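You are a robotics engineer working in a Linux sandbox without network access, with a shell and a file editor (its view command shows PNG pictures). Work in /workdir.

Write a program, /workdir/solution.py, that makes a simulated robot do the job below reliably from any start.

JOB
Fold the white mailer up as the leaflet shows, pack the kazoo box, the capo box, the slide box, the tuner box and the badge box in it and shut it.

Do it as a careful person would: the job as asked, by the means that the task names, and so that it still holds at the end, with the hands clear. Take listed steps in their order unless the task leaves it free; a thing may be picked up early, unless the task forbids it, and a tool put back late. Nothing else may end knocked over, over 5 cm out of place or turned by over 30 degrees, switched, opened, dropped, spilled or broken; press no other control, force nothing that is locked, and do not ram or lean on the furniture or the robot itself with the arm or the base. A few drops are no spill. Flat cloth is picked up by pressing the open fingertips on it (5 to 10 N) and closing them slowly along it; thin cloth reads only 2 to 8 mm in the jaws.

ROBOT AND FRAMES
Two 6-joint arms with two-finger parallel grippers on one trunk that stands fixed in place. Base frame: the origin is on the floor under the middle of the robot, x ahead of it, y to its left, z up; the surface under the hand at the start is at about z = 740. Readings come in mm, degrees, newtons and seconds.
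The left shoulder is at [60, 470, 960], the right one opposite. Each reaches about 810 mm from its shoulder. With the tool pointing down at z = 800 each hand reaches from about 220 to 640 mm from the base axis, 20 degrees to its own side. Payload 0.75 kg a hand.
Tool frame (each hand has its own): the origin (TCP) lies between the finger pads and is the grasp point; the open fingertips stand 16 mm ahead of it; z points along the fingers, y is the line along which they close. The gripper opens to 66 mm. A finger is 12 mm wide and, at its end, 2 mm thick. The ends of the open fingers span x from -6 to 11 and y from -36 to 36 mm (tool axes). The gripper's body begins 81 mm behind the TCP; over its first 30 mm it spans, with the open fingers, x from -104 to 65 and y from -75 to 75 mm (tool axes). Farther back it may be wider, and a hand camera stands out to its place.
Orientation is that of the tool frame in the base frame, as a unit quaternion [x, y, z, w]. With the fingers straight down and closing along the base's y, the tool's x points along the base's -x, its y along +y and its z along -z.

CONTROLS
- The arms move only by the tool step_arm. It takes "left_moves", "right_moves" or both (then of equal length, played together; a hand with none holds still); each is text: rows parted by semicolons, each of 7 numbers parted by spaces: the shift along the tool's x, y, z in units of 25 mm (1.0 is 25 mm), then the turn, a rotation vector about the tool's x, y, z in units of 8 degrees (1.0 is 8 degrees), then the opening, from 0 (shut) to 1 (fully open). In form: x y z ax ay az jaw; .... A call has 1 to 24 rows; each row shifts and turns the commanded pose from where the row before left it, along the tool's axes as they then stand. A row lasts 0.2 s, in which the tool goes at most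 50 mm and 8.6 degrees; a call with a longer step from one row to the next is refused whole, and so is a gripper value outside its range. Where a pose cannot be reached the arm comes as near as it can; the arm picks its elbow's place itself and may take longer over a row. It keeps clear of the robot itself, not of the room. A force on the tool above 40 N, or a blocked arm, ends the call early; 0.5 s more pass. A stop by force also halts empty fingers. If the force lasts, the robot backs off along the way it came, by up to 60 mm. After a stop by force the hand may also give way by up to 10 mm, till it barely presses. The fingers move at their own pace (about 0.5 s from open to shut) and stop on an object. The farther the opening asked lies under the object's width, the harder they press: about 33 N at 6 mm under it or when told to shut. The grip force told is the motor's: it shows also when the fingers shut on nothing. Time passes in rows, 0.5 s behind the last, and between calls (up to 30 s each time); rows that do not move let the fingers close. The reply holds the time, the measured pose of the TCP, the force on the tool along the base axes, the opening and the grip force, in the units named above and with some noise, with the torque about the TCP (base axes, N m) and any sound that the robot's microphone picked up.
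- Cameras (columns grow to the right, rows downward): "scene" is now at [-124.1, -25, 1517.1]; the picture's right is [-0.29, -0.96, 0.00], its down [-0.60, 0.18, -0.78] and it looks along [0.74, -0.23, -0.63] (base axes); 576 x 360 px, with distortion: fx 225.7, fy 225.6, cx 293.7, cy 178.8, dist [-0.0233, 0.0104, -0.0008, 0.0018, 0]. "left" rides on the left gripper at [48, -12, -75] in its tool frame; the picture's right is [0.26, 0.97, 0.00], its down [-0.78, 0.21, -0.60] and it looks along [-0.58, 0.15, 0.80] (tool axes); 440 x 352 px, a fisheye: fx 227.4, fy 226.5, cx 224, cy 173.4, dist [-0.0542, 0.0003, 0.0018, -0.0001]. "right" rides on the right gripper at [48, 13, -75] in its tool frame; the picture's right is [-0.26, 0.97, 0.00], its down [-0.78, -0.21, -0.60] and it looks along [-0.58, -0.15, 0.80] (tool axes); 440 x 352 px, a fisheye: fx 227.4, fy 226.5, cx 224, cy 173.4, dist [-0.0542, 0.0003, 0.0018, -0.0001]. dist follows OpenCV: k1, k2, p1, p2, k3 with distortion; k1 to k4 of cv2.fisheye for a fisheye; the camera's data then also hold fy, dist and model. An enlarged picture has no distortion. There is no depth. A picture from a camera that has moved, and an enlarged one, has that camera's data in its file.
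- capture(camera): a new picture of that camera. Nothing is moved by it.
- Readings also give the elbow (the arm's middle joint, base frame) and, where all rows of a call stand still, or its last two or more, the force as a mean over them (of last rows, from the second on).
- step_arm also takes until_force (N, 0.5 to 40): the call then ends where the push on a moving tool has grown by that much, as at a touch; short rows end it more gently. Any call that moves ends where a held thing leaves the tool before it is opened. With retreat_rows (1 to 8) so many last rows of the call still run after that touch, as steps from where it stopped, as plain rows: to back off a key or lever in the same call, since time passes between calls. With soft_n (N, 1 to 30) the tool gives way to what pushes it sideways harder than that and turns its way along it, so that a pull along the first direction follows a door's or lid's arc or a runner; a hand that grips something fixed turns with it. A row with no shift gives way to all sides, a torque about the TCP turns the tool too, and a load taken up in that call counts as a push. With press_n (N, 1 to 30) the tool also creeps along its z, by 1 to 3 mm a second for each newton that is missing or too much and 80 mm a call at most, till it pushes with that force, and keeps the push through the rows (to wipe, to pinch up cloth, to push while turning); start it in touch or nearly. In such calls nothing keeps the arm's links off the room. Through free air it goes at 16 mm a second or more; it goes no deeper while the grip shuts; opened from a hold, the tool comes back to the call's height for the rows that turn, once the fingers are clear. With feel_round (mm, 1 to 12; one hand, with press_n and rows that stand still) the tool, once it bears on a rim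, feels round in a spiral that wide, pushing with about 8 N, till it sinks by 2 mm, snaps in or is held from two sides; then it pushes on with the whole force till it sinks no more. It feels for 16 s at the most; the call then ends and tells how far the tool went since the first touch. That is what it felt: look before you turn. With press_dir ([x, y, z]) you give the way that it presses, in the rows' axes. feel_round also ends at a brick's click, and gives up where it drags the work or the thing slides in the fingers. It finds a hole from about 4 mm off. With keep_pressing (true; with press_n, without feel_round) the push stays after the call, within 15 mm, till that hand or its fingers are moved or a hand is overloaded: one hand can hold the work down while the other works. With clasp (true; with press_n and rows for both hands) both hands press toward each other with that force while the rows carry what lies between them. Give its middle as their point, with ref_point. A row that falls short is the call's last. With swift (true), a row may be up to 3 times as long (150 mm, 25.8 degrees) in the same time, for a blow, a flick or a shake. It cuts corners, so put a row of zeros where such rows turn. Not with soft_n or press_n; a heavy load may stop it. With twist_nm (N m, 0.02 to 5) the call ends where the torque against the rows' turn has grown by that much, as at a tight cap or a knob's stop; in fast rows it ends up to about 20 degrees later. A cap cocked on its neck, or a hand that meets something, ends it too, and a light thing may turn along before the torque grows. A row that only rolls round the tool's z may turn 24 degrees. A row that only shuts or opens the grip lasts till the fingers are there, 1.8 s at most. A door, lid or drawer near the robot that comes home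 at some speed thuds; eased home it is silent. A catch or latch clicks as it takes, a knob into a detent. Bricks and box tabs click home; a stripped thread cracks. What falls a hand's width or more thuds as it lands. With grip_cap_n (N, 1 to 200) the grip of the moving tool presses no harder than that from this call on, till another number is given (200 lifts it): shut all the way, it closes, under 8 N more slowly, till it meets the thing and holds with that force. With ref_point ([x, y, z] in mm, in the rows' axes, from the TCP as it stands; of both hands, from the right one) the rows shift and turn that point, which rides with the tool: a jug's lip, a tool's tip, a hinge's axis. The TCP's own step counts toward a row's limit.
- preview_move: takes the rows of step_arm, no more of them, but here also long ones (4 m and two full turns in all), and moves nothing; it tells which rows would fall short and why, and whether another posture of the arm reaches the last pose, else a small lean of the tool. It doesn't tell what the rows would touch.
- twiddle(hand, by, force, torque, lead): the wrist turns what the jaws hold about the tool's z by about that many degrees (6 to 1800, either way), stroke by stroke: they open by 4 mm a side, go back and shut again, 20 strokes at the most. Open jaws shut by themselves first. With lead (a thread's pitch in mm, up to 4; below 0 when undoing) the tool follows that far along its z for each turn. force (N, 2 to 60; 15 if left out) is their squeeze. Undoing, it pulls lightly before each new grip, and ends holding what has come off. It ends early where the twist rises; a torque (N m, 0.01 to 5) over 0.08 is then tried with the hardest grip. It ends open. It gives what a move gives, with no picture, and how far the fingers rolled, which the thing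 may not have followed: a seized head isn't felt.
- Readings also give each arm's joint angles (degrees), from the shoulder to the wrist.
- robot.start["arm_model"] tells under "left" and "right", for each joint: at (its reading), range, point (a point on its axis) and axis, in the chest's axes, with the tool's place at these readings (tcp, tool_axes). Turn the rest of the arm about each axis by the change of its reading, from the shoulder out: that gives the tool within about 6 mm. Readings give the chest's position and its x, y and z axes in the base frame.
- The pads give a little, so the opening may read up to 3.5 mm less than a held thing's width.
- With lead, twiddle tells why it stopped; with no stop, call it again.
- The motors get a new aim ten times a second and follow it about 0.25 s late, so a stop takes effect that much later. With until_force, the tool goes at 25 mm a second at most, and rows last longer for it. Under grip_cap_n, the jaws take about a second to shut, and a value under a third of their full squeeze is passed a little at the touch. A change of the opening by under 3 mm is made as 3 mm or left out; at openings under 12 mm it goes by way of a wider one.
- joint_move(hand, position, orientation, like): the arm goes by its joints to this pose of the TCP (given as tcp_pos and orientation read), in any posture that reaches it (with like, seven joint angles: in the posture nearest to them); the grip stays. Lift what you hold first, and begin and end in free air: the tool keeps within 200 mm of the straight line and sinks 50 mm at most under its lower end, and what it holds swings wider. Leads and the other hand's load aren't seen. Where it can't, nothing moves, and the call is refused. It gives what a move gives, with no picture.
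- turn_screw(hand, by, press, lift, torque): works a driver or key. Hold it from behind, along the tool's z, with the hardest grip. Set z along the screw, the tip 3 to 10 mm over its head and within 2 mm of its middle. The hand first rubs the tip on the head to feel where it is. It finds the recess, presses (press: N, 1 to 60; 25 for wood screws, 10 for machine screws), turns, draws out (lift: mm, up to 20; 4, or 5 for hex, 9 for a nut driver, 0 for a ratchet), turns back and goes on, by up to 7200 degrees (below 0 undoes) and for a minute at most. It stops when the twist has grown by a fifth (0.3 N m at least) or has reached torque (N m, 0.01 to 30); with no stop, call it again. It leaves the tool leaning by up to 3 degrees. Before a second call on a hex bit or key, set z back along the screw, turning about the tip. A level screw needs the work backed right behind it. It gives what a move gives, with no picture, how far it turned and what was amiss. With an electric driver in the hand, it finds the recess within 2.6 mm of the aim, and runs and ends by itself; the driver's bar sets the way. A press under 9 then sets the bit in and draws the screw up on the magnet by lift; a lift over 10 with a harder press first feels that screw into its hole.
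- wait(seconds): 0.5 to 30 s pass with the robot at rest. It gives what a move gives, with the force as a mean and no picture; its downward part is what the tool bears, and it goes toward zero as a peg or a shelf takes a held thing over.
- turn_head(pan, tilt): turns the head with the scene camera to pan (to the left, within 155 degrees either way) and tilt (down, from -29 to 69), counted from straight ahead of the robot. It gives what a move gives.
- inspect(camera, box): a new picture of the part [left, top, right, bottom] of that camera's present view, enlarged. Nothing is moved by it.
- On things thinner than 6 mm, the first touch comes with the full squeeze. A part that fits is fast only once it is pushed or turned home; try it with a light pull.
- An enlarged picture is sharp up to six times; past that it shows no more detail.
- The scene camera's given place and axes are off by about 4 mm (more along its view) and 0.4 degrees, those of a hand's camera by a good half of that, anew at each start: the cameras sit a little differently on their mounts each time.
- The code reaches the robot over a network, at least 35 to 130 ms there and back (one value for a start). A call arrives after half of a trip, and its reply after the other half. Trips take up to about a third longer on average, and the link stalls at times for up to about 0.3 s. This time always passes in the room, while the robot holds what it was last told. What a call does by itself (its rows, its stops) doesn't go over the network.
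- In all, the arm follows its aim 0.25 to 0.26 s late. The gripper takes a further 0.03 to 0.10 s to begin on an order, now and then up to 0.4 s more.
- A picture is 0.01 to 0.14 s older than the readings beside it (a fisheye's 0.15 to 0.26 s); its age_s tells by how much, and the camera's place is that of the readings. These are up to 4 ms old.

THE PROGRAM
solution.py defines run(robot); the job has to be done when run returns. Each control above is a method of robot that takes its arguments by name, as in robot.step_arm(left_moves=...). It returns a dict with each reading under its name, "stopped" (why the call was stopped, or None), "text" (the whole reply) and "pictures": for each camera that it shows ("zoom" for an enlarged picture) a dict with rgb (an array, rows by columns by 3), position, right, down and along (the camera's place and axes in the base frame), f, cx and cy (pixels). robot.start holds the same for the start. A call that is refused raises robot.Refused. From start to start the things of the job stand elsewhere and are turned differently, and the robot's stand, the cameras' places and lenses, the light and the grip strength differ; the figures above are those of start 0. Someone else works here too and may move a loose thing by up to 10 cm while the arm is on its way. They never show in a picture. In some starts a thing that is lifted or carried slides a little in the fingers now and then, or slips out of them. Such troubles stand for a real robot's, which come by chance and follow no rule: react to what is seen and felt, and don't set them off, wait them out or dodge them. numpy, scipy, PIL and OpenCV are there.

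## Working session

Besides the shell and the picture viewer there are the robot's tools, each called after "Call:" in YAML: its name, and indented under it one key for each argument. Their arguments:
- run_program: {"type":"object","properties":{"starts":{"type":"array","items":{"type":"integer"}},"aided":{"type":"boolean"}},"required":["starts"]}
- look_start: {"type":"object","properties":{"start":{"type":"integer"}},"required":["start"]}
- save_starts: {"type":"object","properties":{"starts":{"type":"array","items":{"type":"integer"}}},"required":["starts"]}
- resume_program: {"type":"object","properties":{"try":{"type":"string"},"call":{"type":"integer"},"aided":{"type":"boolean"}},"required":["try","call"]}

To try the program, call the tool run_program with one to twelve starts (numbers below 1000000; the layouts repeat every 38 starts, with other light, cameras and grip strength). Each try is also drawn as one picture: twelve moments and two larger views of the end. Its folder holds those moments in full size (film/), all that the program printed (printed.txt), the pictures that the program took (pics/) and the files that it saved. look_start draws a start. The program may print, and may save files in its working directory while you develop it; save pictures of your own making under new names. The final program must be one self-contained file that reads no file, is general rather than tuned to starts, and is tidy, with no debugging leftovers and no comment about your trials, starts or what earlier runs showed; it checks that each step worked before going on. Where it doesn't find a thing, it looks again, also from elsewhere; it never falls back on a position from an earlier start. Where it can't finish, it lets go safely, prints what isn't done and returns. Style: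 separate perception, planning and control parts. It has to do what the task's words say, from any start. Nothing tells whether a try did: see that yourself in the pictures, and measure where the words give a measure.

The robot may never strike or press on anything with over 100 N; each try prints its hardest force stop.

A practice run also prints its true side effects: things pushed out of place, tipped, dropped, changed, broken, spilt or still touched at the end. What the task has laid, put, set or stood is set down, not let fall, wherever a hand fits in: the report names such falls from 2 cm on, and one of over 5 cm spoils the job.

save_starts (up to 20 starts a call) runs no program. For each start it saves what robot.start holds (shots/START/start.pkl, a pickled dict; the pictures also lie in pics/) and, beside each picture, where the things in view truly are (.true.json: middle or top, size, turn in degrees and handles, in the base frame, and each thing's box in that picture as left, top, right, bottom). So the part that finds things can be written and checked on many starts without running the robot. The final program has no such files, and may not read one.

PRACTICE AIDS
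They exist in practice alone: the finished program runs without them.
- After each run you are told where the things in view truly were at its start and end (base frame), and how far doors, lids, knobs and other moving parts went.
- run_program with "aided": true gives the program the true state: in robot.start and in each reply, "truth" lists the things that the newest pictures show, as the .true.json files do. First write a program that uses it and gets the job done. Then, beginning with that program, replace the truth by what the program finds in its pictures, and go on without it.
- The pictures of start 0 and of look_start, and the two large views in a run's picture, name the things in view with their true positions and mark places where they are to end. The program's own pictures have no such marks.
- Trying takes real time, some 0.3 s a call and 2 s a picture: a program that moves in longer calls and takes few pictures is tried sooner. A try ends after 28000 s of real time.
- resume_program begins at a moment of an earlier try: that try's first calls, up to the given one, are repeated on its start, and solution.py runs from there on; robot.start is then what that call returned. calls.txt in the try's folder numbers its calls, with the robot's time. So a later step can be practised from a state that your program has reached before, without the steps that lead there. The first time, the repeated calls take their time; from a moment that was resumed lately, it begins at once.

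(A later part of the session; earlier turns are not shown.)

Call:
run_program:
  starts: [133,134,136,137,140,141,142,143,144,145,146,147]

```text
start 133: the program ran to its end; ended at 1706 s after 1017 calls; force stops 0; side effects: none; picture: runs/143_start133/film.png
truly, at the start (base frame, mm): white mailer middle [424.0, -354.0, 741.0], turned 161.0 degrees; kazoo box middle [557.0, 14.0, 760.0], turned -84.0 degrees; white mailer inside top [423.0, -356.0, 743.0], turned 161.0 degrees; capo box middle [484.0, 9.0, 759.0], turned -91.0 degrees; slide box middle [411.0, 5.0, 761.0], turned -82.0 degrees; tuner box middle [331.0, 44.0, 760.0], turned -90.0 degrees; badge box middle [337.0, -44.0, 758.0], turned -83.0 degrees; order board middle [439.0, 7.0, 744.0], turned -87.0 degrees; white mailer right side middle [297.0, -312.0, 741.0], turned to 0.0 degrees (shut 90.0, open 0.0); white mailer right back ear middle [260.0, -423.0, 741.0], turned to 0.0 degrees (shut 90.0, open 0.0); white mailer right front ear middle [335.0, -200.0, 741.0], turned to -0.0 degrees (shut 90.0, open 0.0); white mailer back wall middle [386.0, -466.0, 741.0], turned to -0.0 degrees (shut 90.0, open 0.0); white mailer front wall middle [461.0, -242.0, 741.0], turned to -0.0 degrees (shut 90.0, open 0.0); white mailer wall top middle [471.0, -214.0, 741.0], turned to -0.0 degrees (shut 90.0, open 0.0); white mailer inner wall middle [480.0, -186.0, 741.0], turned to -0.0 degrees (shut 90.0, open 0.0); white mailer left side middle [550.0, -396.0, 741.0], turned to 0.0 degrees (shut 90.0, open 0.0)
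truly, at the end (base frame, mm): white mailer middle [420.0, -211.0, 741.0], turned -174.0 degrees; kazoo box middle [485.0, -214.0, 754.0], turned 96.0 degrees; white mailer inside top [421.0, -213.0, 743.0], turned -174.0 degrees; capo box middle [428.0, -241.0, 753.0], turned -84.0 degrees; slide box middle [362.0, -257.0, 755.0], turned 97.0 degrees; tuner box middle [359.0, -186.0, 754.0], turned -175.0 degrees; badge box middle [423.0, -174.0, 752.0], turned -175.0 degrees; white mailer right back ear middle [352.0, -307.0, 768.0], turned to 89.7 degrees (shut 90.0, open 0.0); white mailer back wall middle [430.0, -303.0, 768.0], turned to 90.1 degrees (shut 90.0, open 0.0); white mailer right lid wing middle [320.0, -224.0, 771.0], turned to 92.7 degrees (shut 90.0, open 0.0); white mailer right side middle [314.0, -222.0, 768.0], turned to 89.4 degrees (shut 90.0, open 0.0); white mailer lid middle [421.0, -216.0, 792.0], turned to 91.7 degrees (shut 90.0, open 0.0); white mailer left back ear middle [506.0, -292.0, 768.0], turned to 89.7 degrees (shut 90.0, open 0.0)
truly, parts that move: white mailer right side turns from 90 (shut) to 0 (open) degrees: 0 at the start, 0 to 149.6 on the way, 89.4 at the end; white mailer right back ear turns from 90 (shut) to 0 (open) degrees: 0 at the start, -29.1 to 133.3 on the way, 89.7 at the end; white mailer right front ear turns from 90 (shut) to 0 (open) degrees: -0 at the start, -28.9 to 133 on the way, 89.6 at the end; white mailer back wall turns from 90 (shut) to 0 (open) degrees: -0 at the start, -0.6 to 90.5 on the way, 90.1 at the end; white mailer front wall turns from 90 (shut) to 0 (open) degrees: -0 at the start, -0 to 90.7 on the way, 89.5 at the end; white mailer wall top turns from 90 (shut) to 0 (open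) degrees: -0 at the start, -0.1 to 97.3 on the way, 82 at the end; white mailer inner wall turns from 90 (shut) to 0 (open) degrees: -0 at the start, -0 to 109.9 on the way, 97.2 at the end; white mailer left side turns from 90 (shut) to 0 (open) degrees: 0 at the start, 0 to 145.1 on the way, 90.3 at the end
Setback: the kazoo box has been moved.
The mailer is folded, packed and shut.

start 134: the program ran to its end; ended at 1806 s after 1055 calls; force stops 1, the hardest at 50 N; side effects: none; picture: runs/143_start134/film.png
truly, at the start (base frame, mm): white mailer middle [409.0, -177.0, 741.0], turned -168.0 degrees; kazoo box middle [555.0, 221.0, 760.0], turned -89.0 degrees; white mailer inside top [409.0, -179.0, 743.0], turned -168.0 degrees; capo box middle [482.0, 223.0, 759.0], turned -96.0 degrees; slide box middle [409.0, 225.0, 761.0], turned -87.0 degrees; tuner box middle [334.0, 271.0, 760.0], turned -95.0 degrees; badge box middle [331.0, 184.0, 758.0], turned -88.0 degrees; order board middle [437.0, 224.0, 744.0], turned -92.0 degrees; white mailer front wall middle [384.0, -61.0, 741.0], turned to -0.0 degrees (shut 90.0, open 0.0); white mailer wall top middle [378.0, -32.0, 741.0], turned to -0.0 degrees (shut 90.0, open 0.0); white mailer right front ear middle [254.0, -90.0, 741.0], turned to -0.0 degrees (shut 90.0, open 0.0); white mailer inner wall middle [372.0, -3.0, 741.0], turned to -0.0 degrees (shut 90.0, open 0.0); white mailer right side middle [278.0, -205.0, 741.0], turned to 0.0 degrees (shut 90.0, open 0.0); white mailer left front ear middle [514.0, -34.0, 741.0], turned to -0.0 degrees (shut 90.0, open 0.0); white mailer left side middle [539.0, -149.0, 741.0], turned to 0.0 degrees (shut 90.0, open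 0.0); white mailer back wall middle [433.0, -293.0, 741.0], turned to -0.0 degrees (shut 90.0, open 0.0)
truly, at the end (base frame, mm): white mailer inside top [456.0, -128.0, 743.0], turned -174.0 degrees; badge box middle [454.0, -89.0, 752.0], turned 96.0 degrees
truly, parts that move: white mailer front wall turns from 90 (shut) to 0 (open) degrees: -0 at the start, -0 to 90.7 on the way, 89.5 at the end; white mailer wall top turns from 90 (shut) to 0 (open) degrees: -0 at the start, -0.1 to 97.4 on the way, 80.8 at the end; white mailer right front ear turns from 90 (shut) to 0 (open) degrees: -0 at the start, -48.3 to 149.8 on the way, 89.6 at the end; white mailer inner wall turns from 90 (shut) to 0 (open) degrees: -0 at the start, -0.1 to 109.3 on the way, 98.4 at the end; white mailer right side turns from 90 (shut) to 0 (open) degrees: 0 at the start, 0 to 152.6 on the way, 89.4 at the end; white mailer left front ear turns from 90 (shut) to 0 (open) degrees: -0 at the start, -38.9 to 144.2 on the way, 89.6 at the end; white mailer left side turns from 90 (shut) to 0 (open) degrees: 0 at the start, 0 to 150.8 on the way, 89.4 at the end; white mailer back wall turns from 90 (shut) to 0 (open) degrees: -0 at the start, -0.5 to 90.5 on the way, 90.3 at the end
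Setback: the near wing stands at -1 degrees only.
Setback: stopped in row 1 (right hand): the force on the tool passed its limit at 50 N (the reading.
The mailer is folded, packed and shut.

start 136: the program ran to its end; ended at 1751 s after 1034 calls; force stops 1, the hardest at 40 N; side effects: none; picture: runs/143_start136/film.png
truly, at the start (base frame, mm): white mailer middle [406.0, -166.0, 741.0], turned 179.0 degrees; kazoo box middle [381.0, 344.0, 760.0], turned 26.0 degrees; white mailer inside top [406.0, -168.0, 743.0], turned 179.0 degrees; capo box middle [409.0, 277.0, 759.0], turned 19.0 degrees; slide box middle [437.0, 209.0, 761.0], turned 28.0 degrees; tuner box middle [426.0, 121.0, 760.0], turned 20.0 degrees; badge box middle [507.0, 155.0, 758.0], turned 27.0 degrees; order board middle [427.0, 235.0, 744.0], turned 23.0 degrees; white mailer right front ear middle [275.0, -47.0, 741.0], turned to -0.0 degrees (shut 90.0, open 0.0); white mailer right side middle [273.0, -164.0, 741.0], turned to 0.0 degrees (shut 90.0, open 0.0); white mailer front wall middle [408.0, -48.0, 741.0], turned to -0.0 degrees (shut 90.0, open 0.0); white mailer wall top middle [408.0, -18.0, 741.0], turned to -0.0 degrees (shut 90.0, open 0.0); white mailer inner wall middle [408.0, 12.0, 741.0], turned to -0.0 degrees (shut 90.0, open 0.0); white mailer right back ear middle [272.0, -282.0, 741.0], turned to 0.0 degrees (shut 90.0, open 0.0); orange cloth middle [707.0, 294.0, 757.0], its own corners [[682.0, 392.0, 741.0], [716.0, 318.0, 741.0], [794.0, 206.0, 741.0], [621.0, 285.0, 741.0]], 29% lying open; white mailer back wall middle [405.0, -284.0, 741.0], turned to -0.0 degrees (shut 90.0, open 0.0)
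truly, at the end (base frame, mm): white mailer inside top [419.0, -214.0, 743.0], turned -174.0 degrees; badge box middle [420.0, -170.0, 752.0], turned 96.0 degrees; white mailer back wall middle [428.0, -305.0, 768.0], turned to 87.7 degrees (shut 90.0, open 0.0); white mailer right lid wing middle [320.0, -227.0, 771.0], turned to 95.6 degrees (shut 90.0, open 0.0); white mailer right side middle [313.0, -223.0, 768.0], turned to 89.5 degrees (shut 90.0, open 0.0); white mailer lid middle [420.0, -220.0, 792.0], turned to 93.8 degrees (shut 90.0, open 0.0)
truly, parts that move: white mailer right front ear turns from 90 (shut) to 0 (open) degrees: -0 at the start, -28.1 to 129.7 on the way, 89.6 at the end; white mailer right side turns from 90 (shut) to 0 (open) degrees: 0 at the start, 0 to 149.4 on the way, 89.5 at the end; white mailer front wall turns from 90 (shut) to 0 (open) degrees: -0 at the start, -0 to 90.7 on the way, 89.5 at the end; white mailer wall top turns from 90 (shut) to 0 (open) degrees: -0 at the start, -0 to 97.2 on the way, 81.3 at the end; white mailer inner wall turns from 90 (shut) to 0 (open) degrees: -0 at the start, -0 to 109.2 on the way, 97.8 at the end; white mailer right back ear turns from 90 (shut) to 0 (open) degrees: 0 at the start, -28.3 to 133.3 on the way, 89.5 at the end; white mailer back wall turns from 90 (shut) to 0 (open) degrees: -0 at the start, -0.9 to 90.5 on the way, 87.7 at the end; white mailer left front ear turns from 90 (shut) to 0 (open) degrees: -0 at the start, -18.1 to 122.7 on the way, 89.6 at the end
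The mailer is folded, packed and shut.

start 137: the program ran to its end; ended at 1758 s after 1008 calls; force stops 3, the hardest at 41 N; side effects: none; picture: runs/143_start137/film.png
truly, at the start (base frame, mm): white mailer middle [380.0, -294.0, 741.0], turned -161.0 degrees; kazoo box middle [344.0, 259.0, 760.0], turned 2.0 degrees; white mailer inside top [380.0, -295.0, 743.0], turned -161.0 degrees; capo box middle [342.0, 186.0, 759.0], turned -5.0 degrees; slide box middle [341.0, 113.0, 761.0], turned 4.0 degrees; tuner box middle [296.0, 37.0, 760.0], turned -4.0 degrees; badge box middle [384.0, 35.0, 758.0], turned 3.0 degrees; order board middle [342.0, 141.0, 744.0], turned -1.0 degrees; white mailer front wall middle [341.0, -182.0, 741.0], turned to -0.0 degrees (shut 90.0, open 0.0); white mailer wall top middle [332.0, -154.0, 741.0], turned to -0.0 degrees (shut 90.0, open 0.0); white mailer inner wall middle [322.0, -126.0, 741.0], turned to -0.0 degrees (shut 90.0, open 0.0); white mailer right front ear middle [216.0, -226.0, 741.0], turned to -0.0 degrees (shut 90.0, open 0.0); white mailer right side middle [254.0, -337.0, 741.0], turned to 0.0 degrees (shut 90.0, open 0.0); white mailer left front ear middle [467.0, -139.0, 741.0], turned to -0.0 degrees (shut 90.0, open 0.0); white mailer left side middle [506.0, -250.0, 741.0], turned to 0.0 degrees (shut 90.0, open 0.0); white mailer back wall middle [418.0, -406.0, 741.0], turned to -0.0 degrees (shut 90.0, open 0.0)
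truly, at the end (base frame, mm): white mailer middle [434.0, -197.0, 741.0], turned -177.0 degrees; white mailer inside top [435.0, -199.0, 743.0], turned -177.0 degrees; slide box middle [373.0, -240.0, 755.0], turned -86.0 degrees; tuner box middle [372.0, -167.0, 754.0], turned -177.0 degrees; badge box middle [438.0, -158.0, 752.0], turned -177.0 degrees; white mailer back wall middle [440.0, -288.0, 768.0], turned to 90.3 degrees (shut 90.0, open 0.0); white mailer right lid wing middle [332.0, -205.0, 771.0], turned to 88.0 degrees (shut 90.0, open 0.0); white mailer right side middle [328.0, -203.0, 768.0], turned to 89.4 degrees (shut 90.0, open 0.0); white mailer lid middle [435.0, -202.0, 792.0], turned to 91.3 degrees (shut 90.0, open 0.0)
truly, parts that move: white mailer front wall turns from 90 (shut) to 0 (open) degrees: -0 at the start, -0 to 90.7 on the way, 89.5 at the end; white mailer wall top turns from 90 (shut) to 0 (open) degrees: -0 at the start, -0.1 to 97.3 on the way, 80.5 at the end; white mailer inner wall turns from 90 (shut) to 0 (open) degrees: -0 at the start, -0.1 to 109.8 on the way, 98.6 at the end; white mailer right front ear turns from 90 (shut) to 0 (open) degrees: -0 at the start, -30.1 to 134.7 on the way, 89.6 at the end; white mailer right side turns from 90 (shut) to 0 (open) degrees: 0 at the start, 0 to 149.9 on the way, 89.4 at the end; white mailer left front ear turns from 90 (shut) to 0 (open) degrees: -0 at the start, -15.7 to 123.3 on the way, 89.6 at the end; white mailer left side turns from 90 (shut) to 0 (open) degrees: 0 at the start, 0 to 143.7 on the way, 89.4 at the end; white mailer back wall turns from 90 (shut) to 0 (open) degrees: -0 at the start, -0.4 to 90.5 on the way, 90.3 at the end
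Setback: stopped in row 2 (right hand): the force on the tool passed its limit at 40 N (the reading.
Setback: stopped in row 1 (right hand): the force on the tool passed its limit at 41 N (the reading.
The mailer is folded, packed and shut.

start 140: the program ran to its end; ended at 1813 s after 1073 calls; force stops 2, the hardest at 40 N; side effects: none; picture: runs/143_start140/film.png
truly, at the start (base frame, mm): white mailer middle [312.0, -149.0, 741.0], turned -178.0 degrees; kazoo box middle [351.0, 340.0, 760.0], turned 0.0 degrees; white mailer inside top [312.0, -151.0, 743.0], turned -178.0 degrees; capo box middle [347.0, 267.0, 759.0], turned -7.0 degrees; slide box middle [344.0, 194.0, 761.0], turned 2.0 degrees; tuner box middle [296.0, 119.0, 760.0], turned -6.0 degrees; badge box middle [383.0, 115.0, 758.0], turned 1.0 degrees; order board middle [345.0, 222.0, 744.0], turned -3.0 degrees; white mailer front wall middle [307.0, -31.0, 741.0], turned to -0.0 degrees (shut 90.0, open 0.0); white mailer wall top middle [306.0, -1.0, 741.0], turned to -0.0 degrees (shut 90.0, open 0.0); white mailer right front ear middle [174.0, -38.0, 741.0], turned to -0.0 degrees (shut 90.0, open 0.0); white mailer inner wall middle [304.0, 28.0, 741.0], turned to -0.0 degrees (shut 90.0, open 0.0); white mailer right side middle [179.0, -155.0, 741.0], turned to 0.0 degrees (shut 90.0, open 0.0); orange cloth middle [607.0, 244.0, 757.0], its own corners [[582.0, 341.0, 741.0], [616.0, 268.0, 741.0], [694.0, 156.0, 741.0], [521.0, 235.0, 741.0]], 29% lying open; white mailer left front ear middle [440.0, -26.0, 741.0], turned to -0.0 degrees (shut 90.0, open 0.0); white mailer left side middle [445.0, -143.0, 741.0], turned to 0.0 degrees (shut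 90.0, open 0.0)
truly, at the end (base frame, mm): white mailer middle [438.0, -162.0, 741.0], turned -174.0 degrees; white mailer inside top [438.0, -164.0, 743.0], turned -174.0 degrees; badge box middle [437.0, -124.0, 752.0], turned -84.0 degrees; white mailer back wall middle [448.0, -254.0, 768.0], turned to 87.7 degrees (shut 90.0, open 0.0)
truly, parts that move: white mailer front wall turns from 90 (shut) to 0 (open) degrees: -0 at the start, -0 to 90.7 on the way, 89.5 at the end; white mailer wall top turns from 90 (shut) to 0 (open) degrees: -0 at the start, -0.1 to 96.4 on the way, 80.6 at the end; white mailer right front ear turns from 90 (shut) to 0 (open) degrees: -0 at the start, -13.9 to 124.4 on the way, 89.6 at the end; white mailer inner wall turns from 90 (shut) to 0 (open) degrees: -0 at the start, -0 to 110 on the way, 98.5 at the end; white mailer right side turns from 90 (shut) to 0 (open) degrees: 0 at the start, 0 to 142.1 on the way, 89.5 at the end; white mailer left front ear turns from 90 (shut) to 0 (open) degrees: -0 at the start, -21.4 to 129.7 on the way, 89.6 at the end; white mailer left side turns from 90 (shut) to 0 (open) degrees: 0 at the start, 0 to 145.6 on the way, 89.5 at the end; white mailer back wall turns from 90 (shut) to 0 (open) degrees: -0 at the start, -0.8 to 90.5 on the way, 87.7 at the end
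Setback: the near wing stands at 0 degrees only.
The mailer is folded, packed and shut.

start 141: the program ran to its end; ended at 2405 s after 1351 calls; force stops 0; side effects: none; picture: runs/143_start141/film.png
truly, at the start (base frame, mm): white mailer middle [321.0, -344.0, 741.0], turned -141.0 degrees; kazoo box middle [455.0, -13.0, 760.0], turned -104.0 degrees; white mailer inside top [322.0, -345.0, 743.0], turned -141.0 degrees; capo box middle [385.0, 8.0, 759.0], turned -111.0 degrees; slide box middle [315.0, 30.0, 761.0], turned -102.0 degrees; tuner box middle [255.0, 95.0, 760.0], turned -110.0 degrees; badge box middle [229.0, 11.0, 758.0], turned -103.0 degrees; order board middle [342.0, 22.0, 744.0], turned -107.0 degrees; white mailer left front ear middle [351.0, -169.0, 741.0], turned to -0.0 degrees (shut 90.0, open 0.0); white mailer front wall middle [246.0, -251.0, 741.0], turned to -0.0 degrees (shut 90.0, open 0.0); white mailer left side middle [424.0, -260.0, 741.0], turned to 0.0 degrees (shut 90.0, open 0.0); white mailer wall top middle [228.0, -228.0, 741.0], turned to -0.0 degrees (shut 90.0, open 0.0); white mailer inner wall middle [209.0, -205.0, 741.0], turned to -0.0 degrees (shut 90.0, open 0.0); white mailer back wall middle [395.0, -436.0, 741.0], turned to -0.0 degrees (shut 90.0, open 0.0); white mailer right side middle [217.0, -427.0, 741.0], turned to 0.0 degrees (shut 90.0, open 0.0); white mailer left back ear middle [498.0, -352.0, 741.0], turned to 0.0 degrees (shut 90.0, open 0.0)
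truly, at the end (base frame, mm): white mailer middle [380.0, -207.0, 741.0], turned 177.0 degrees; white mailer inside top [380.0, -208.0, 743.0], turned 177.0 degrees; tuner box middle [315.0, -170.0, 754.0], turned -3.0 degrees; badge box middle [386.0, -165.0, 752.0], turned -2.0 degrees; white mailer back wall middle [375.0, -298.0, 768.0], turned to 90.2 degrees (shut 90.0, open 0.0); white mailer lid middle [380.0, -211.0, 791.0], turned to 92.0 degrees (shut 90.0, open 0.0); white mailer right lid wing middle [281.0, -203.0, 771.0], turned to 98.4 degrees (shut 90.0, open 0.0); white mailer right side middle [274.0, -200.0, 768.0], turned to 89.5 degrees (shut 90.0, open 0.0)
truly, parts that move: white mailer left front ear turns from 90 (shut) to 0 (open) degrees: -0 at the start, -17.1 to 119.3 on the way, 89.6 at the end; white mailer front wall turns from 90 (shut) to 0 (open) degrees: -0 at the start, -0 to 90.6 on the way, 89.5 at the end; white mailer left side turns from 90 (shut) to 0 (open) degrees: 0 at the start, 0 to 144.1 on the way, 89.5 at the end; white mailer wall top turns from 90 (shut) to 0 (open) degrees: -0 at the start, -0.1 to 96.8 on the way, 80.5 at the end; white mailer inner wall turns from 90 (shut) to 0 (open) degrees: -0 at the start, -0 to 109.7 on the way, 98.6 at the end; white mailer back wall turns from 90 (shut) to 0 (open) degrees: -0 at the start, -0.6 to 90.5 on the way, 90.2 at the end; white mailer right side turns from 90 (shut) to 0 (open) degrees: 0 at the start, 0 to 148.5 on the way, 89.5 at the end; white mailer left back ear turns from 90 (shut) to 0 (open) degrees: 0 at the start, -17.3 to 122.5 on the way, 89.7 at the end
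Setback: the capo box has been moved.
Setback: the capo box does not stay where it was seen.
Setback: the capo box does not stay where it was seen.
Setback: the capo box does not stay where it was seen.
Setback: the capo box does not stay where it was seen.
Setback: the capo box does not stay where it was seen.
Setback: the capo box does not stay where it was seen.
Setback: the capo box does not stay where it was seen.
Setback: the capo box does not stay where it was seen.
Setback: the capo box does not stay where it was seen.
Setback: the slide box is not held.
The mailer is folded, packed and shut.

start 142: the program ran to its end; ended at 2064 s after 1208 calls; force stops 1, the hardest at 41 N; side effects: none; picture: runs/143_start142/film.png
truly, at the start (base frame, mm): white mailer middle [433.0, -254.0, 741.0], turned -152.0 degrees; kazoo box middle [398.0, 72.0, 760.0], turned -162.0 degrees; white mailer inside top [433.0, -256.0, 743.0], turned -152.0 degrees; capo box middle [378.0, 142.0, 759.0], turned -169.0 degrees; slide box middle [359.0, 213.0, 761.0], turned -160.0 degrees; tuner box middle [381.0, 299.0, 760.0], turned -168.0 degrees; badge box middle [296.0, 276.0, 758.0], turned -161.0 degrees; order board middle [366.0, 186.0, 744.0], turned -165.0 degrees; white mailer inner wall middle [348.0, -98.0, 741.0], turned to -0.0 degrees (shut 90.0, open 0.0); white mailer wall top middle [362.0, -124.0, 741.0], turned to -0.0 degrees (shut 90.0, open 0.0); white mailer front wall middle [377.0, -150.0, 741.0], turned to -0.0 degrees (shut 90.0, open 0.0); white mailer right front ear middle [260.0, -214.0, 741.0], turned to -0.0 degrees (shut 90.0, open 0.0); white mailer left front ear middle [494.0, -88.0, 741.0], turned to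 -0.0 degrees (shut 90.0, open 0.0); white mailer right side middle [315.0, -317.0, 741.0], turned to 0.0 degrees (shut 90.0, open 0.0); white mailer left side middle [550.0, -191.0, 741.0], turned to 0.0 degrees (shut 90.0, open 0.0); orange cloth middle [657.0, 244.0, 757.0], its own corners [[632.0, 342.0, 741.0], [666.0, 268.0, 741.0], [744.0, 156.0, 741.0], [571.0, 235.0, 741.0]], 29% lying open
truly, at the end (base frame, mm): badge box middle [450.0, -93.0, 752.0], turned -87.0 degrees; white mailer right back ear middle [374.0, -222.0, 768.0], turned to 89.7 degrees (shut 90.0, open 0.0)
truly, parts that move: white mailer inner wall turns from 90 (shut) to 0 (open) degrees: -0 at the start, -0 to 108.1 on the way, 99.1 at the end; white mailer wall top turns from 90 (shut) to 0 (open) degrees: -0 at the start, -0.1 to 97.4 on the way, 80 at the end; white mailer front wall turns from 90 (shut) to 0 (open) degrees: -0 at the start, -0 to 90.7 on the way, 89.6 at the end; white mailer right front ear turns from 90 (shut) to 0 (open) degrees: -0 at the start, -17.5 to 125.8 on the way, 89.6 at the end; white mailer left front ear turns from 90 (shut) to 0 (open) degrees: -0 at the start, -17.9 to 123.6 on the way, 89.6 at the end; white mailer right side turns from 90 (shut) to 0 (open) degrees: 0 at the start, 0 to 145.3 on the way, 89.4 at the end; white mailer left side turns from 90 (shut) to 0 (open) degrees: 0 at the start, 0 to 144.5 on the way, 89.4 at the end; white mailer right back ear turns from 90 (shut) to 0 (open) degrees: 0 at the start, -17.6 to 123 on the way, 89.7 at the end
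Setback: the near wall stands at 1 degrees only.
Setback: the near wing stands at -1 degrees only.
Setback: the flap stands at -3 degrees only.
Setback: the flap stands at -3 degrees only.
Setback: the flap stands at -1 degrees only.
Setback: the fingers did not get down beside the kazoo box.
The mailer is folded, packed and shut.

start 143: the program ran to its end; ended at 2169 s after 1313 calls; force stops 1, the hardest at 40 N; side effects: none; picture: runs/143_start143/film.png
truly, at the start (base frame, mm): white mailer middle [386.0, -308.0, 741.0], turned -175.0 degrees; kazoo box middle [505.0, 46.0, 760.0], turned -157.0 degrees; white mailer inside top [386.0, -310.0, 743.0], turned -175.0 degrees; capo box middle [480.0, 115.0, 759.0], turned -164.0 degrees; slide box middle [454.0, 183.0, 761.0], turned -155.0 degrees; tuner box middle [469.0, 271.0, 760.0], turned -163.0 degrees; badge box middle [386.0, 240.0, 758.0], turned -156.0 degrees; white mailer inner wall middle [372.0, -131.0, 741.0], turned to -0.0 degrees (shut 90.0, open 0.0); white mailer wall top middle [375.0, -160.0, 741.0], turned to -0.0 degrees (shut 90.0, open 0.0); white mailer front wall middle [377.0, -190.0, 741.0], turned to -0.0 degrees (shut 90.0, open 0.0); white mailer right front ear middle [244.0, -201.0, 741.0], turned to -0.0 degrees (shut 90.0, open 0.0); white mailer right side middle [254.0, -319.0, 741.0], turned to 0.0 degrees (shut 90.0, open 0.0); white mailer left front ear middle [510.0, -180.0, 741.0], turned to -0.0 degrees (shut 90.0, open 0.0); order board middle [464.0, 157.0, 744.0], turned -160.0 degrees; white mailer left side middle [519.0, -298.0, 741.0], turned to 0.0 degrees (shut 90.0, open 0.0); white mailer back wall middle [396.0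, -426.0, 741.0], turned to -0.0 degrees (shut 90.0, open 0.0)
truly, at the end (base frame, mm): white mailer inside top [455.0, -159.0, 743.0], turned -176.0 degrees; badge box middle [457.0, -120.0, 752.0], turned -86.0 degrees; white mailer back wall middle [462.0, -248.0, 768.0], turned to 90.1 degrees (shut 90.0, open 0.0)
truly, parts that move: white mailer inner wall turns from 90 (shut) to 0 (open) degrees: -0 at the start, -0.1 to 110.3 on the way, 98.8 at the end; white mailer wall top turns from 90 (shut) to 0 (open) degrees: -0 at the start, -0.1 to 97.4 on the way, 80.4 at the end; white mailer front wall turns from 90 (shut) to 0 (open) degrees: -0 at the start, -0 to 90.6 on the way, 89.5 at the end; white mailer right front ear turns from 90 (shut) to 0 (open) degrees: -0 at the start, -21.7 to 130 on the way, 89.6 at the end; white mailer right side turns from 90 (shut) to 0 (open) degrees: 0 at the start, 0 to 144.4 on the way, 89.5 at the end; white mailer left front ear turns from 90 (shut) to 0 (open) degrees: -0 at the start, -16.5 to 125.1 on the way, 89.6 at the end; white mailer left side turns from 90 (shut) to 0 (open) degrees: 0 at the start, 0 to 144.1 on the way, 89.5 at the end; white mailer back wall turns from 90 (shut) to 0 (open) degrees: -0 at the start, -0.8 to 90.5 on the way, 90.1 at the end
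Setback: the far wing stands at 1 degrees only.
Setback: the far wing stands at 1 degrees only.
Setback: the flap stands at -1 degrees only.
Setback: the fingers did not get down beside the capo box.
The mailer is folded, packed and shut.

start 144: the program ran to its end; ended at 1949 s after 1128 calls; force stops 1, the hardest at 45 N; side effects: none; picture: runs/143_start144/film.png
truly, at the start (base frame, mm): white mailer middle [335.0, -130.0, 741.0], turned 150.0 degrees; kazoo box middle [463.0, 219.0, 760.0], turned -89.0 degrees; white mailer inside top [335.0, -132.0, 743.0], turned 150.0 degrees; capo box middle [390.0, 222.0, 759.0], turned -96.0 degrees; slide box middle [317.0, 225.0, 761.0], turned -87.0 degrees; tuner box middle [242.0, 272.0, 760.0], turned -95.0 degrees; badge box middle [238.0, 184.0, 758.0], turned -88.0 degrees; white mailer right side middle [220.0, -64.0, 741.0], turned to 0.0 degrees (shut 90.0, open 0.0); white mailer right front ear middle [278.0, 38.0, 741.0], turned to -0.0 degrees (shut 90.0, open 0.0); white mailer front wall middle [394.0, -27.0, 741.0], turned to -0.0 degrees (shut 90.0, open 0.0); white mailer wall top middle [409.0, -1.0, 741.0], turned to -0.0 degrees (shut 90.0, open 0.0); order board middle [345.0, 224.0, 744.0], turned -92.0 degrees; white mailer right back ear middle [162.0, -167.0, 741.0], turned to 0.0 degrees (shut 90.0, open 0.0); white mailer inner wall middle [423.0, 24.0, 741.0], turned to -0.0 degrees (shut 90.0, open 0.0); white mailer back wall middle [277.0, -233.0, 741.0], turned to -0.0 degrees (shut 90.0, open 0.0); white mailer left side middle [451.0, -196.0, 741.0], turned to 0.0 degrees (shut 90.0, open 0.0)
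truly, at the end (base frame, mm): white mailer middle [393.0, -215.0, 741.0], turned 177.0 degrees; white mailer inside top [393.0, -217.0, 743.0], turned 177.0 degrees; badge box middle [398.0, -178.0, 752.0], turned 177.0 degrees; white mailer back wall middle [388.0, -308.0, 768.0], turned to 87.7 degrees (shut 90.0, open 0.0); white mailer lid middle [393.0, -222.0, 794.0], turned to 92.8 degrees (shut 90.0, open 0.0); white mailer right lid wing middle [293.0, -213.0, 773.0], turned to 94.4 degrees (shut 90.0, open 0.0); white mailer right side middle [286.0, -209.0, 768.0], turned to 89.3 degrees (shut 90.0, open 0.0); order board middle [345.0, 224.0, 744.0], turned -92.0 degrees
truly, parts that move: white mailer right side turns from 90 (shut) to 0 (open) degrees: 0 at the start, 0 to 146.7 on the way, 89.3 at the end; white mailer right front ear turns from 90 (shut) to 0 (open) degrees: -0 at the start, -22.4 to 131.7 on the way, 89.6 at the end; white mailer front wall turns from 90 (shut) to 0 (open) degrees: -0 at the start, -0 to 90.6 on the way, 89.5 at the end; white mailer wall top turns from 90 (shut) to 0 (open) degrees: -0 at the start, -0.1 to 97.2 on the way, 81.7 at the end; white mailer right back ear turns from 90 (shut) to 0 (open) degrees: 0 at the start, -22.6 to 129.4 on the way, 89.5 at the end; white mailer inner wall turns from 90 (shut) to 0 (open) degrees: -0 at the start, -0 to 109.8 on the way, 97.5 at the end; white mailer back wall turns from 90 (shut) to 0 (open) degrees: -0 at the start, -0.7 to 90.5 on the way, 87.7 at the end; white mailer left side turns from 90 (shut) to 0 (open) degrees: 0 at the start, 0 to 144.4 on the way, 89.3 at the end
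Setback: the tuner box is not held.
The mailer is folded, packed and shut.

start 145: the program ran to its end; ended at 1752 s after 1038 calls; force stops 2, the hardest at 48 N; side effects: none; picture: runs/143_start145/film.png
truly, at the start (base frame, mm): white mailer middle [405.0, -344.0, 741.0], turned 154.0 degrees; kazoo box middle [415.0, -50.0, 760.0], turned -174.0 degrees; white mailer inside top [405.0, -345.0, 743.0], turned 154.0 degrees; capo box middle [412.0, 23.0, 759.0], turned 179.0 degrees; slide box middle [408.0, 96.0, 761.0], turned -172.0 degrees; tuner box middle [449.0, 175.0, 760.0], turned 180.0 degrees; badge box middle [361.0, 171.0, 758.0], turned -173.0 degrees; order board middle [410.0, 68.0, 744.0], turned -177.0 degrees; white mailer right front ear middle [337.0, -180.0, 741.0], turned to -0.0 degrees (shut 90.0, open 0.0); white mailer front wall middle [457.0, -237.0, 741.0], turned to -0.0 degrees (shut 90.0, open 0.0); white mailer wall top middle [470.0, -210.0, 741.0], turned to -0.0 degrees (shut 90.0, open 0.0); white mailer right side middle [286.0, -285.0, 741.0], turned to 0.0 degrees (shut 90.0, open 0.0); white mailer inner wall middle [483.0, -184.0, 741.0], turned to -0.0 degrees (shut 90.0, open 0.0); white mailer left front ear middle [576.0, -296.0, 741.0], turned to -0.0 degrees (shut 90.0, open 0.0); white mailer right back ear middle [234.0, -391.0, 741.0], turned to 0.0 degrees (shut 90.0, open 0.0); white mailer back wall middle [353.0, -450.0, 741.0], turned to -0.0 degrees (shut 90.0, open 0.0)
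truly, at the end (base frame, mm): white mailer inside top [416.0, -201.0, 743.0], turned -176.0 degrees; badge box middle [416.0, -159.0, 752.0], turned -176.0 degrees; white mailer back wall middle [423.0, -292.0, 768.0], turned to 88.7 degrees (shut 90.0, open 0.0); white mailer right lid wing middle [316.0, -210.0, 772.0], turned to 93.8 degrees (shut 90.0, open 0.0); white mailer right side middle [309.0, -208.0, 768.0], turned to 89.4 degrees (shut 90.0, open 0.0)
truly, parts that move: white mailer right front ear turns from 90 (shut) to 0 (open) degrees: -0 at the start, -25.9 to 128.6 on the way, 89.6 at the end; white mailer front wall turns from 90 (shut) to 0 (open) degrees: -0 at the start, -0 to 90.6 on the way, 89.5 at the end; white mailer wall top turns from 90 (shut) to 0 (open) degrees: -0 at the start, -0.1 to 97.4 on the way, 81 at the end; white mailer right side turns from 90 (shut) to 0 (open) degrees: 0 at the start, 0 to 146.3 on the way, 89.4 at the end; white mailer inner wall turns from 90 (shut) to 0 (open) degrees: -0 at the start, -0.1 to 111.5 on the way, 98.1 at the end; white mailer left front ear turns from 90 (shut) to 0 (open) degrees: -0 at the start, -29.4 to 137.9 on the way, 89.6 at the end; white mailer right back ear turns from 90 (shut) to 0 (open) degrees: 0 at the start, -26.1 to 128.2 on the way, 89.5 at the end; white mailer back wall turns from 90 (shut) to 0 (open) degrees: -0 at the start, -0.6 to 90.5 on the way, 88.7 at the end
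Setback: the badge box has been moved.
The mailer is folded, packed and shut.

start 146: the program ran to its end; ended at 1837 s after 1061 calls; force stops 0; side effects: none; picture: runs/143_start146/film.png
truly, at the start (base frame, mm): white mailer middle [520.0, -248.0, 741.0], turned 175.0 degrees; kazoo box middle [542.0, 63.0, 760.0], turned -172.0 degrees; white mailer inside top [520.0, -250.0, 743.0], turned 175.0 degrees; capo box middle [536.0, 135.0, 759.0], turned -179.0 degrees; slide box middle [530.0, 208.0, 761.0], turned -170.0 degrees; tuner box middle [568.0, 289.0, 760.0], turned -178.0 degrees; badge box middle [480.0, 281.0, 758.0], turned -171.0 degrees; white mailer right front ear middle [399.0, -118.0, 741.0], turned to -0.0 degrees (shut 90.0, open 0.0); order board middle [532.0, 180.0, 744.0], turned -175.0 degrees; white mailer right side middle [387.0, -235.0, 741.0], turned to 0.0 degrees (shut 90.0, open 0.0); white mailer wall top middle [534.0, -100.0, 741.0], turned to -0.0 degrees (shut 90.0, open 0.0); white mailer inner wall middle [537.0, -71.0, 741.0], turned to -0.0 degrees (shut 90.0, open 0.0); white mailer front wall middle [531.0, -130.0, 741.0], turned to -0.0 degrees (shut 90.0, open 0.0); white mailer right back ear middle [376.0, -352.0, 741.0], turned to 0.0 degrees (shut 90.0, open 0.0); white mailer left front ear middle [663.0, -143.0, 741.0], turned to -0.0 degrees (shut 90.0, open 0.0); white mailer back wall middle [509.0, -366.0, 741.0], turned to -0.0 degrees (shut 90.0, open 0.0)
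truly, at the end (base frame, mm): badge box middle [472.0, -140.0, 752.0], turned 5.0 degrees; white mailer back wall middle [478.0, -270.0, 768.0], turned to 90.2 degrees (shut 90.0, open 0.0)
truly, parts that move: white mailer right front ear turns from 90 (shut) to 0 (open) degrees: -0 at the start, -40.6 to 144.1 on the way, 89.6 at the end; white mailer right side turns from 90 (shut) to 0 (open) degrees: 0 at the start, 0 to 151.6 on the way, 89.3 at the end; white mailer wall top turns from 90 (shut) to 0 (open) degrees: -0 at the start, -0.1 to 96.6 on the way, 80.1 at the end; white mailer inner wall turns from 90 (shut) to 0 (open) degrees: -0 at the start, -0 to 109.8 on the way, 99 at the end; white mailer front wall turns from 90 (shut) to 0 (open) degrees: -0 at the start, -0 to 90.8 on the way, 89.5 at the end; white mailer right back ear turns from 90 (shut) to 0 (open) degrees: 0 at the start, -41 to 163.1 on the way, 89.7 at the end; white mailer left front ear turns from 90 (shut) to 0 (open) degrees: -0 at the start, -17.4 to 125.8 on the way, 89.6 at the end; white mailer back wall turns from 90 (shut) to 0 (open) degrees: -0 at the start, -0.8 to 90.5 on the way, 90.2 at the end
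Setback: the flap stands at -1 degrees only.
The mailer is folded, packed and shut.

start 147: the program ran to its end; ended at 2023 s after 1140 calls; force stops 0; side effects: none; picture: runs/143_start147/film.png
truly, at the start (base frame, mm): white mailer middle [459.0, -188.0, 741.0], turned 167.0 degrees; kazoo box middle [374.0, 260.0, 760.0], turned 93.0 degrees; white mailer inside top [459.0, -189.0, 743.0], turned 167.0 degrees; capo box middle [447.0, 260.0, 759.0], turned 86.0 degrees; slide box middle [520.0, 260.0, 761.0], turned 95.0 degrees; tuner box middle [597.0, 215.0, 760.0], turned 87.0 degrees; badge box middle [597.0, 303.0, 758.0], turned 94.0 degrees; white mailer right front ear middle [357.0, -43.0, 741.0], turned to -0.0 degrees (shut 90.0, open 0.0); white mailer right side middle [330.0, -157.0, 741.0], turned to 0.0 degrees (shut 90.0, open 0.0); order board middle [492.0, 260.0, 744.0], turned 90.0 degrees; white mailer front wall middle [487.0, -73.0, 741.0], turned to -0.0 degrees (shut 90.0, open 0.0); white mailer wall top middle [494.0, -43.0, 741.0], turned to -0.0 degrees (shut 90.0, open 0.0); white mailer inner wall middle [500.0, -15.0, 741.0], turned to -0.0 degrees (shut 90.0, open 0.0); white mailer right back ear middle [303.0, -271.0, 741.0], turned to 0.0 degrees (shut 90.0, open 0.0); white mailer back wall middle [432.0, -303.0, 741.0], turned to -0.0 degrees (shut 90.0, open 0.0); white mailer left front ear middle [616.0, -104.0, 741.0], turned to -0.0 degrees (shut 90.0, open 0.0)
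truly, at the end (base frame, mm): white mailer inside top [447.0, -118.0, 743.0], turned -170.0 degrees; badge box middle [443.0, -75.0, 752.0], turned 100.0 degrees
truly, parts that move: white mailer right front ear turns from 90 (shut) to 0 (open) degrees: -0 at the start, -28.6 to 135.8 on the way, 89.6 at the end; white mailer right side turns from 90 (shut) to 0 (open) degrees: 0 at the start, 0 to 149 on the way, 89.5 at the end; white mailer front wall turns from 90 (shut) to 0 (open) degrees: -0 at the start, -0 to 90.6 on the way, 89.6 at the end; white mailer wall top turns from 90 (shut) to 0 (open) degrees: -0 at the start, -0.1 to 97.2 on the way, 79.7 at the end; white mailer inner wall turns from 90 (shut) to 0 (open) degrees: -0 at the start, -0.1 to 109.8 on the way, 99.4 at the end; white mailer right back ear turns from 90 (shut) to 0 (open) degrees: 0 at the start, -28.8 to 136.1 on the way, 89.5 at the end; white mailer back wall turns from 90 (shut) to 0 (open) degrees: -0 at the start, -0.8 to 90.5 on the way, 87.7 at the end; white mailer left front ear turns from 90 (shut) to 0 (open) degrees: -0 at the start, -11.6 to 116.9 on the way, 89.6 at the end
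Setback: the front wall stands at 49 degrees only.
Setback: the front wall stands at 57 degrees only.
Setback: the capo box is not held.
The mailer is folded, packed and shut.
```

```bash
cd /workdir; cat tools/last2.py tools/tray.py | cut -c1-200; python3 tools/last2.py 143; cp view/a.png view/end143.png; python3 tools/tray.py 143; cp view/a.png view/tray143.png
```

```text
import sys, glob, os, cv2, numpy as np
ims=[]
for d in sorted(glob.glob(f'/workdir/runs/{sys.argv[1]}_*'), key=lambda d:int(d.split('start')[-1])):
    z=sorted(glob.glob(d+'/pics/*_zoom.png'), key=lambda p:int(os.path.basename(p).split('_')[0]))
    i=cv2.resize(cv2.imread(z[-2]),(400,250),interpolation=cv2.INTER_AREA)
    cv2.putText(i,os.path.basename(d),(5,18),0,.6,(0,0,255),2); ims.append(i)
while len(ims)%3: ims.append(ims[0]*0)
cv2.imwrite('/workdir/view/a.png',np.vstack([np.hstack(ims[k:k+3]) for k in range(0,len(ims),3)]))
import sys, glob, os, cv2, numpy as np
ims=[]
for d in sorted(glob.glob(f'/workdir/runs/{sys.argv[1]}_*'), key=lambda d:int(d.split('start')[-1])):
    z=sorted(glob.glob(d+'/pics/*_zoom.png'), key=lambda p:int(os.path.basename(p).split('_')[0]))
    num=lambda p:int(os.path.basename(p).split('_')[0])
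    hand=max(num(p) for p in glob.glob(d+'/pics/*_left.png')+glob.glob(d+'/pics/*_right.png'))
    after=[p for p in z if num(p)>hand]
    i=cv2.resize(cv2.imread(after[2] if len(after)>2 else after[0]),(400,250),interpolation=cv2.INTER_AREA)
    cv2.putText(i,os.path.basename(d),(5,18),0,.6,(0,0,255),2); ims.append(i)
while len(ims)%3: ims.append(ims[0]*0)
cv2.imwrite('/workdir/view/a.png',np.vstack([np.hstack(ims[k:k+3]) for k in range(0,len(ims),3)]))
```

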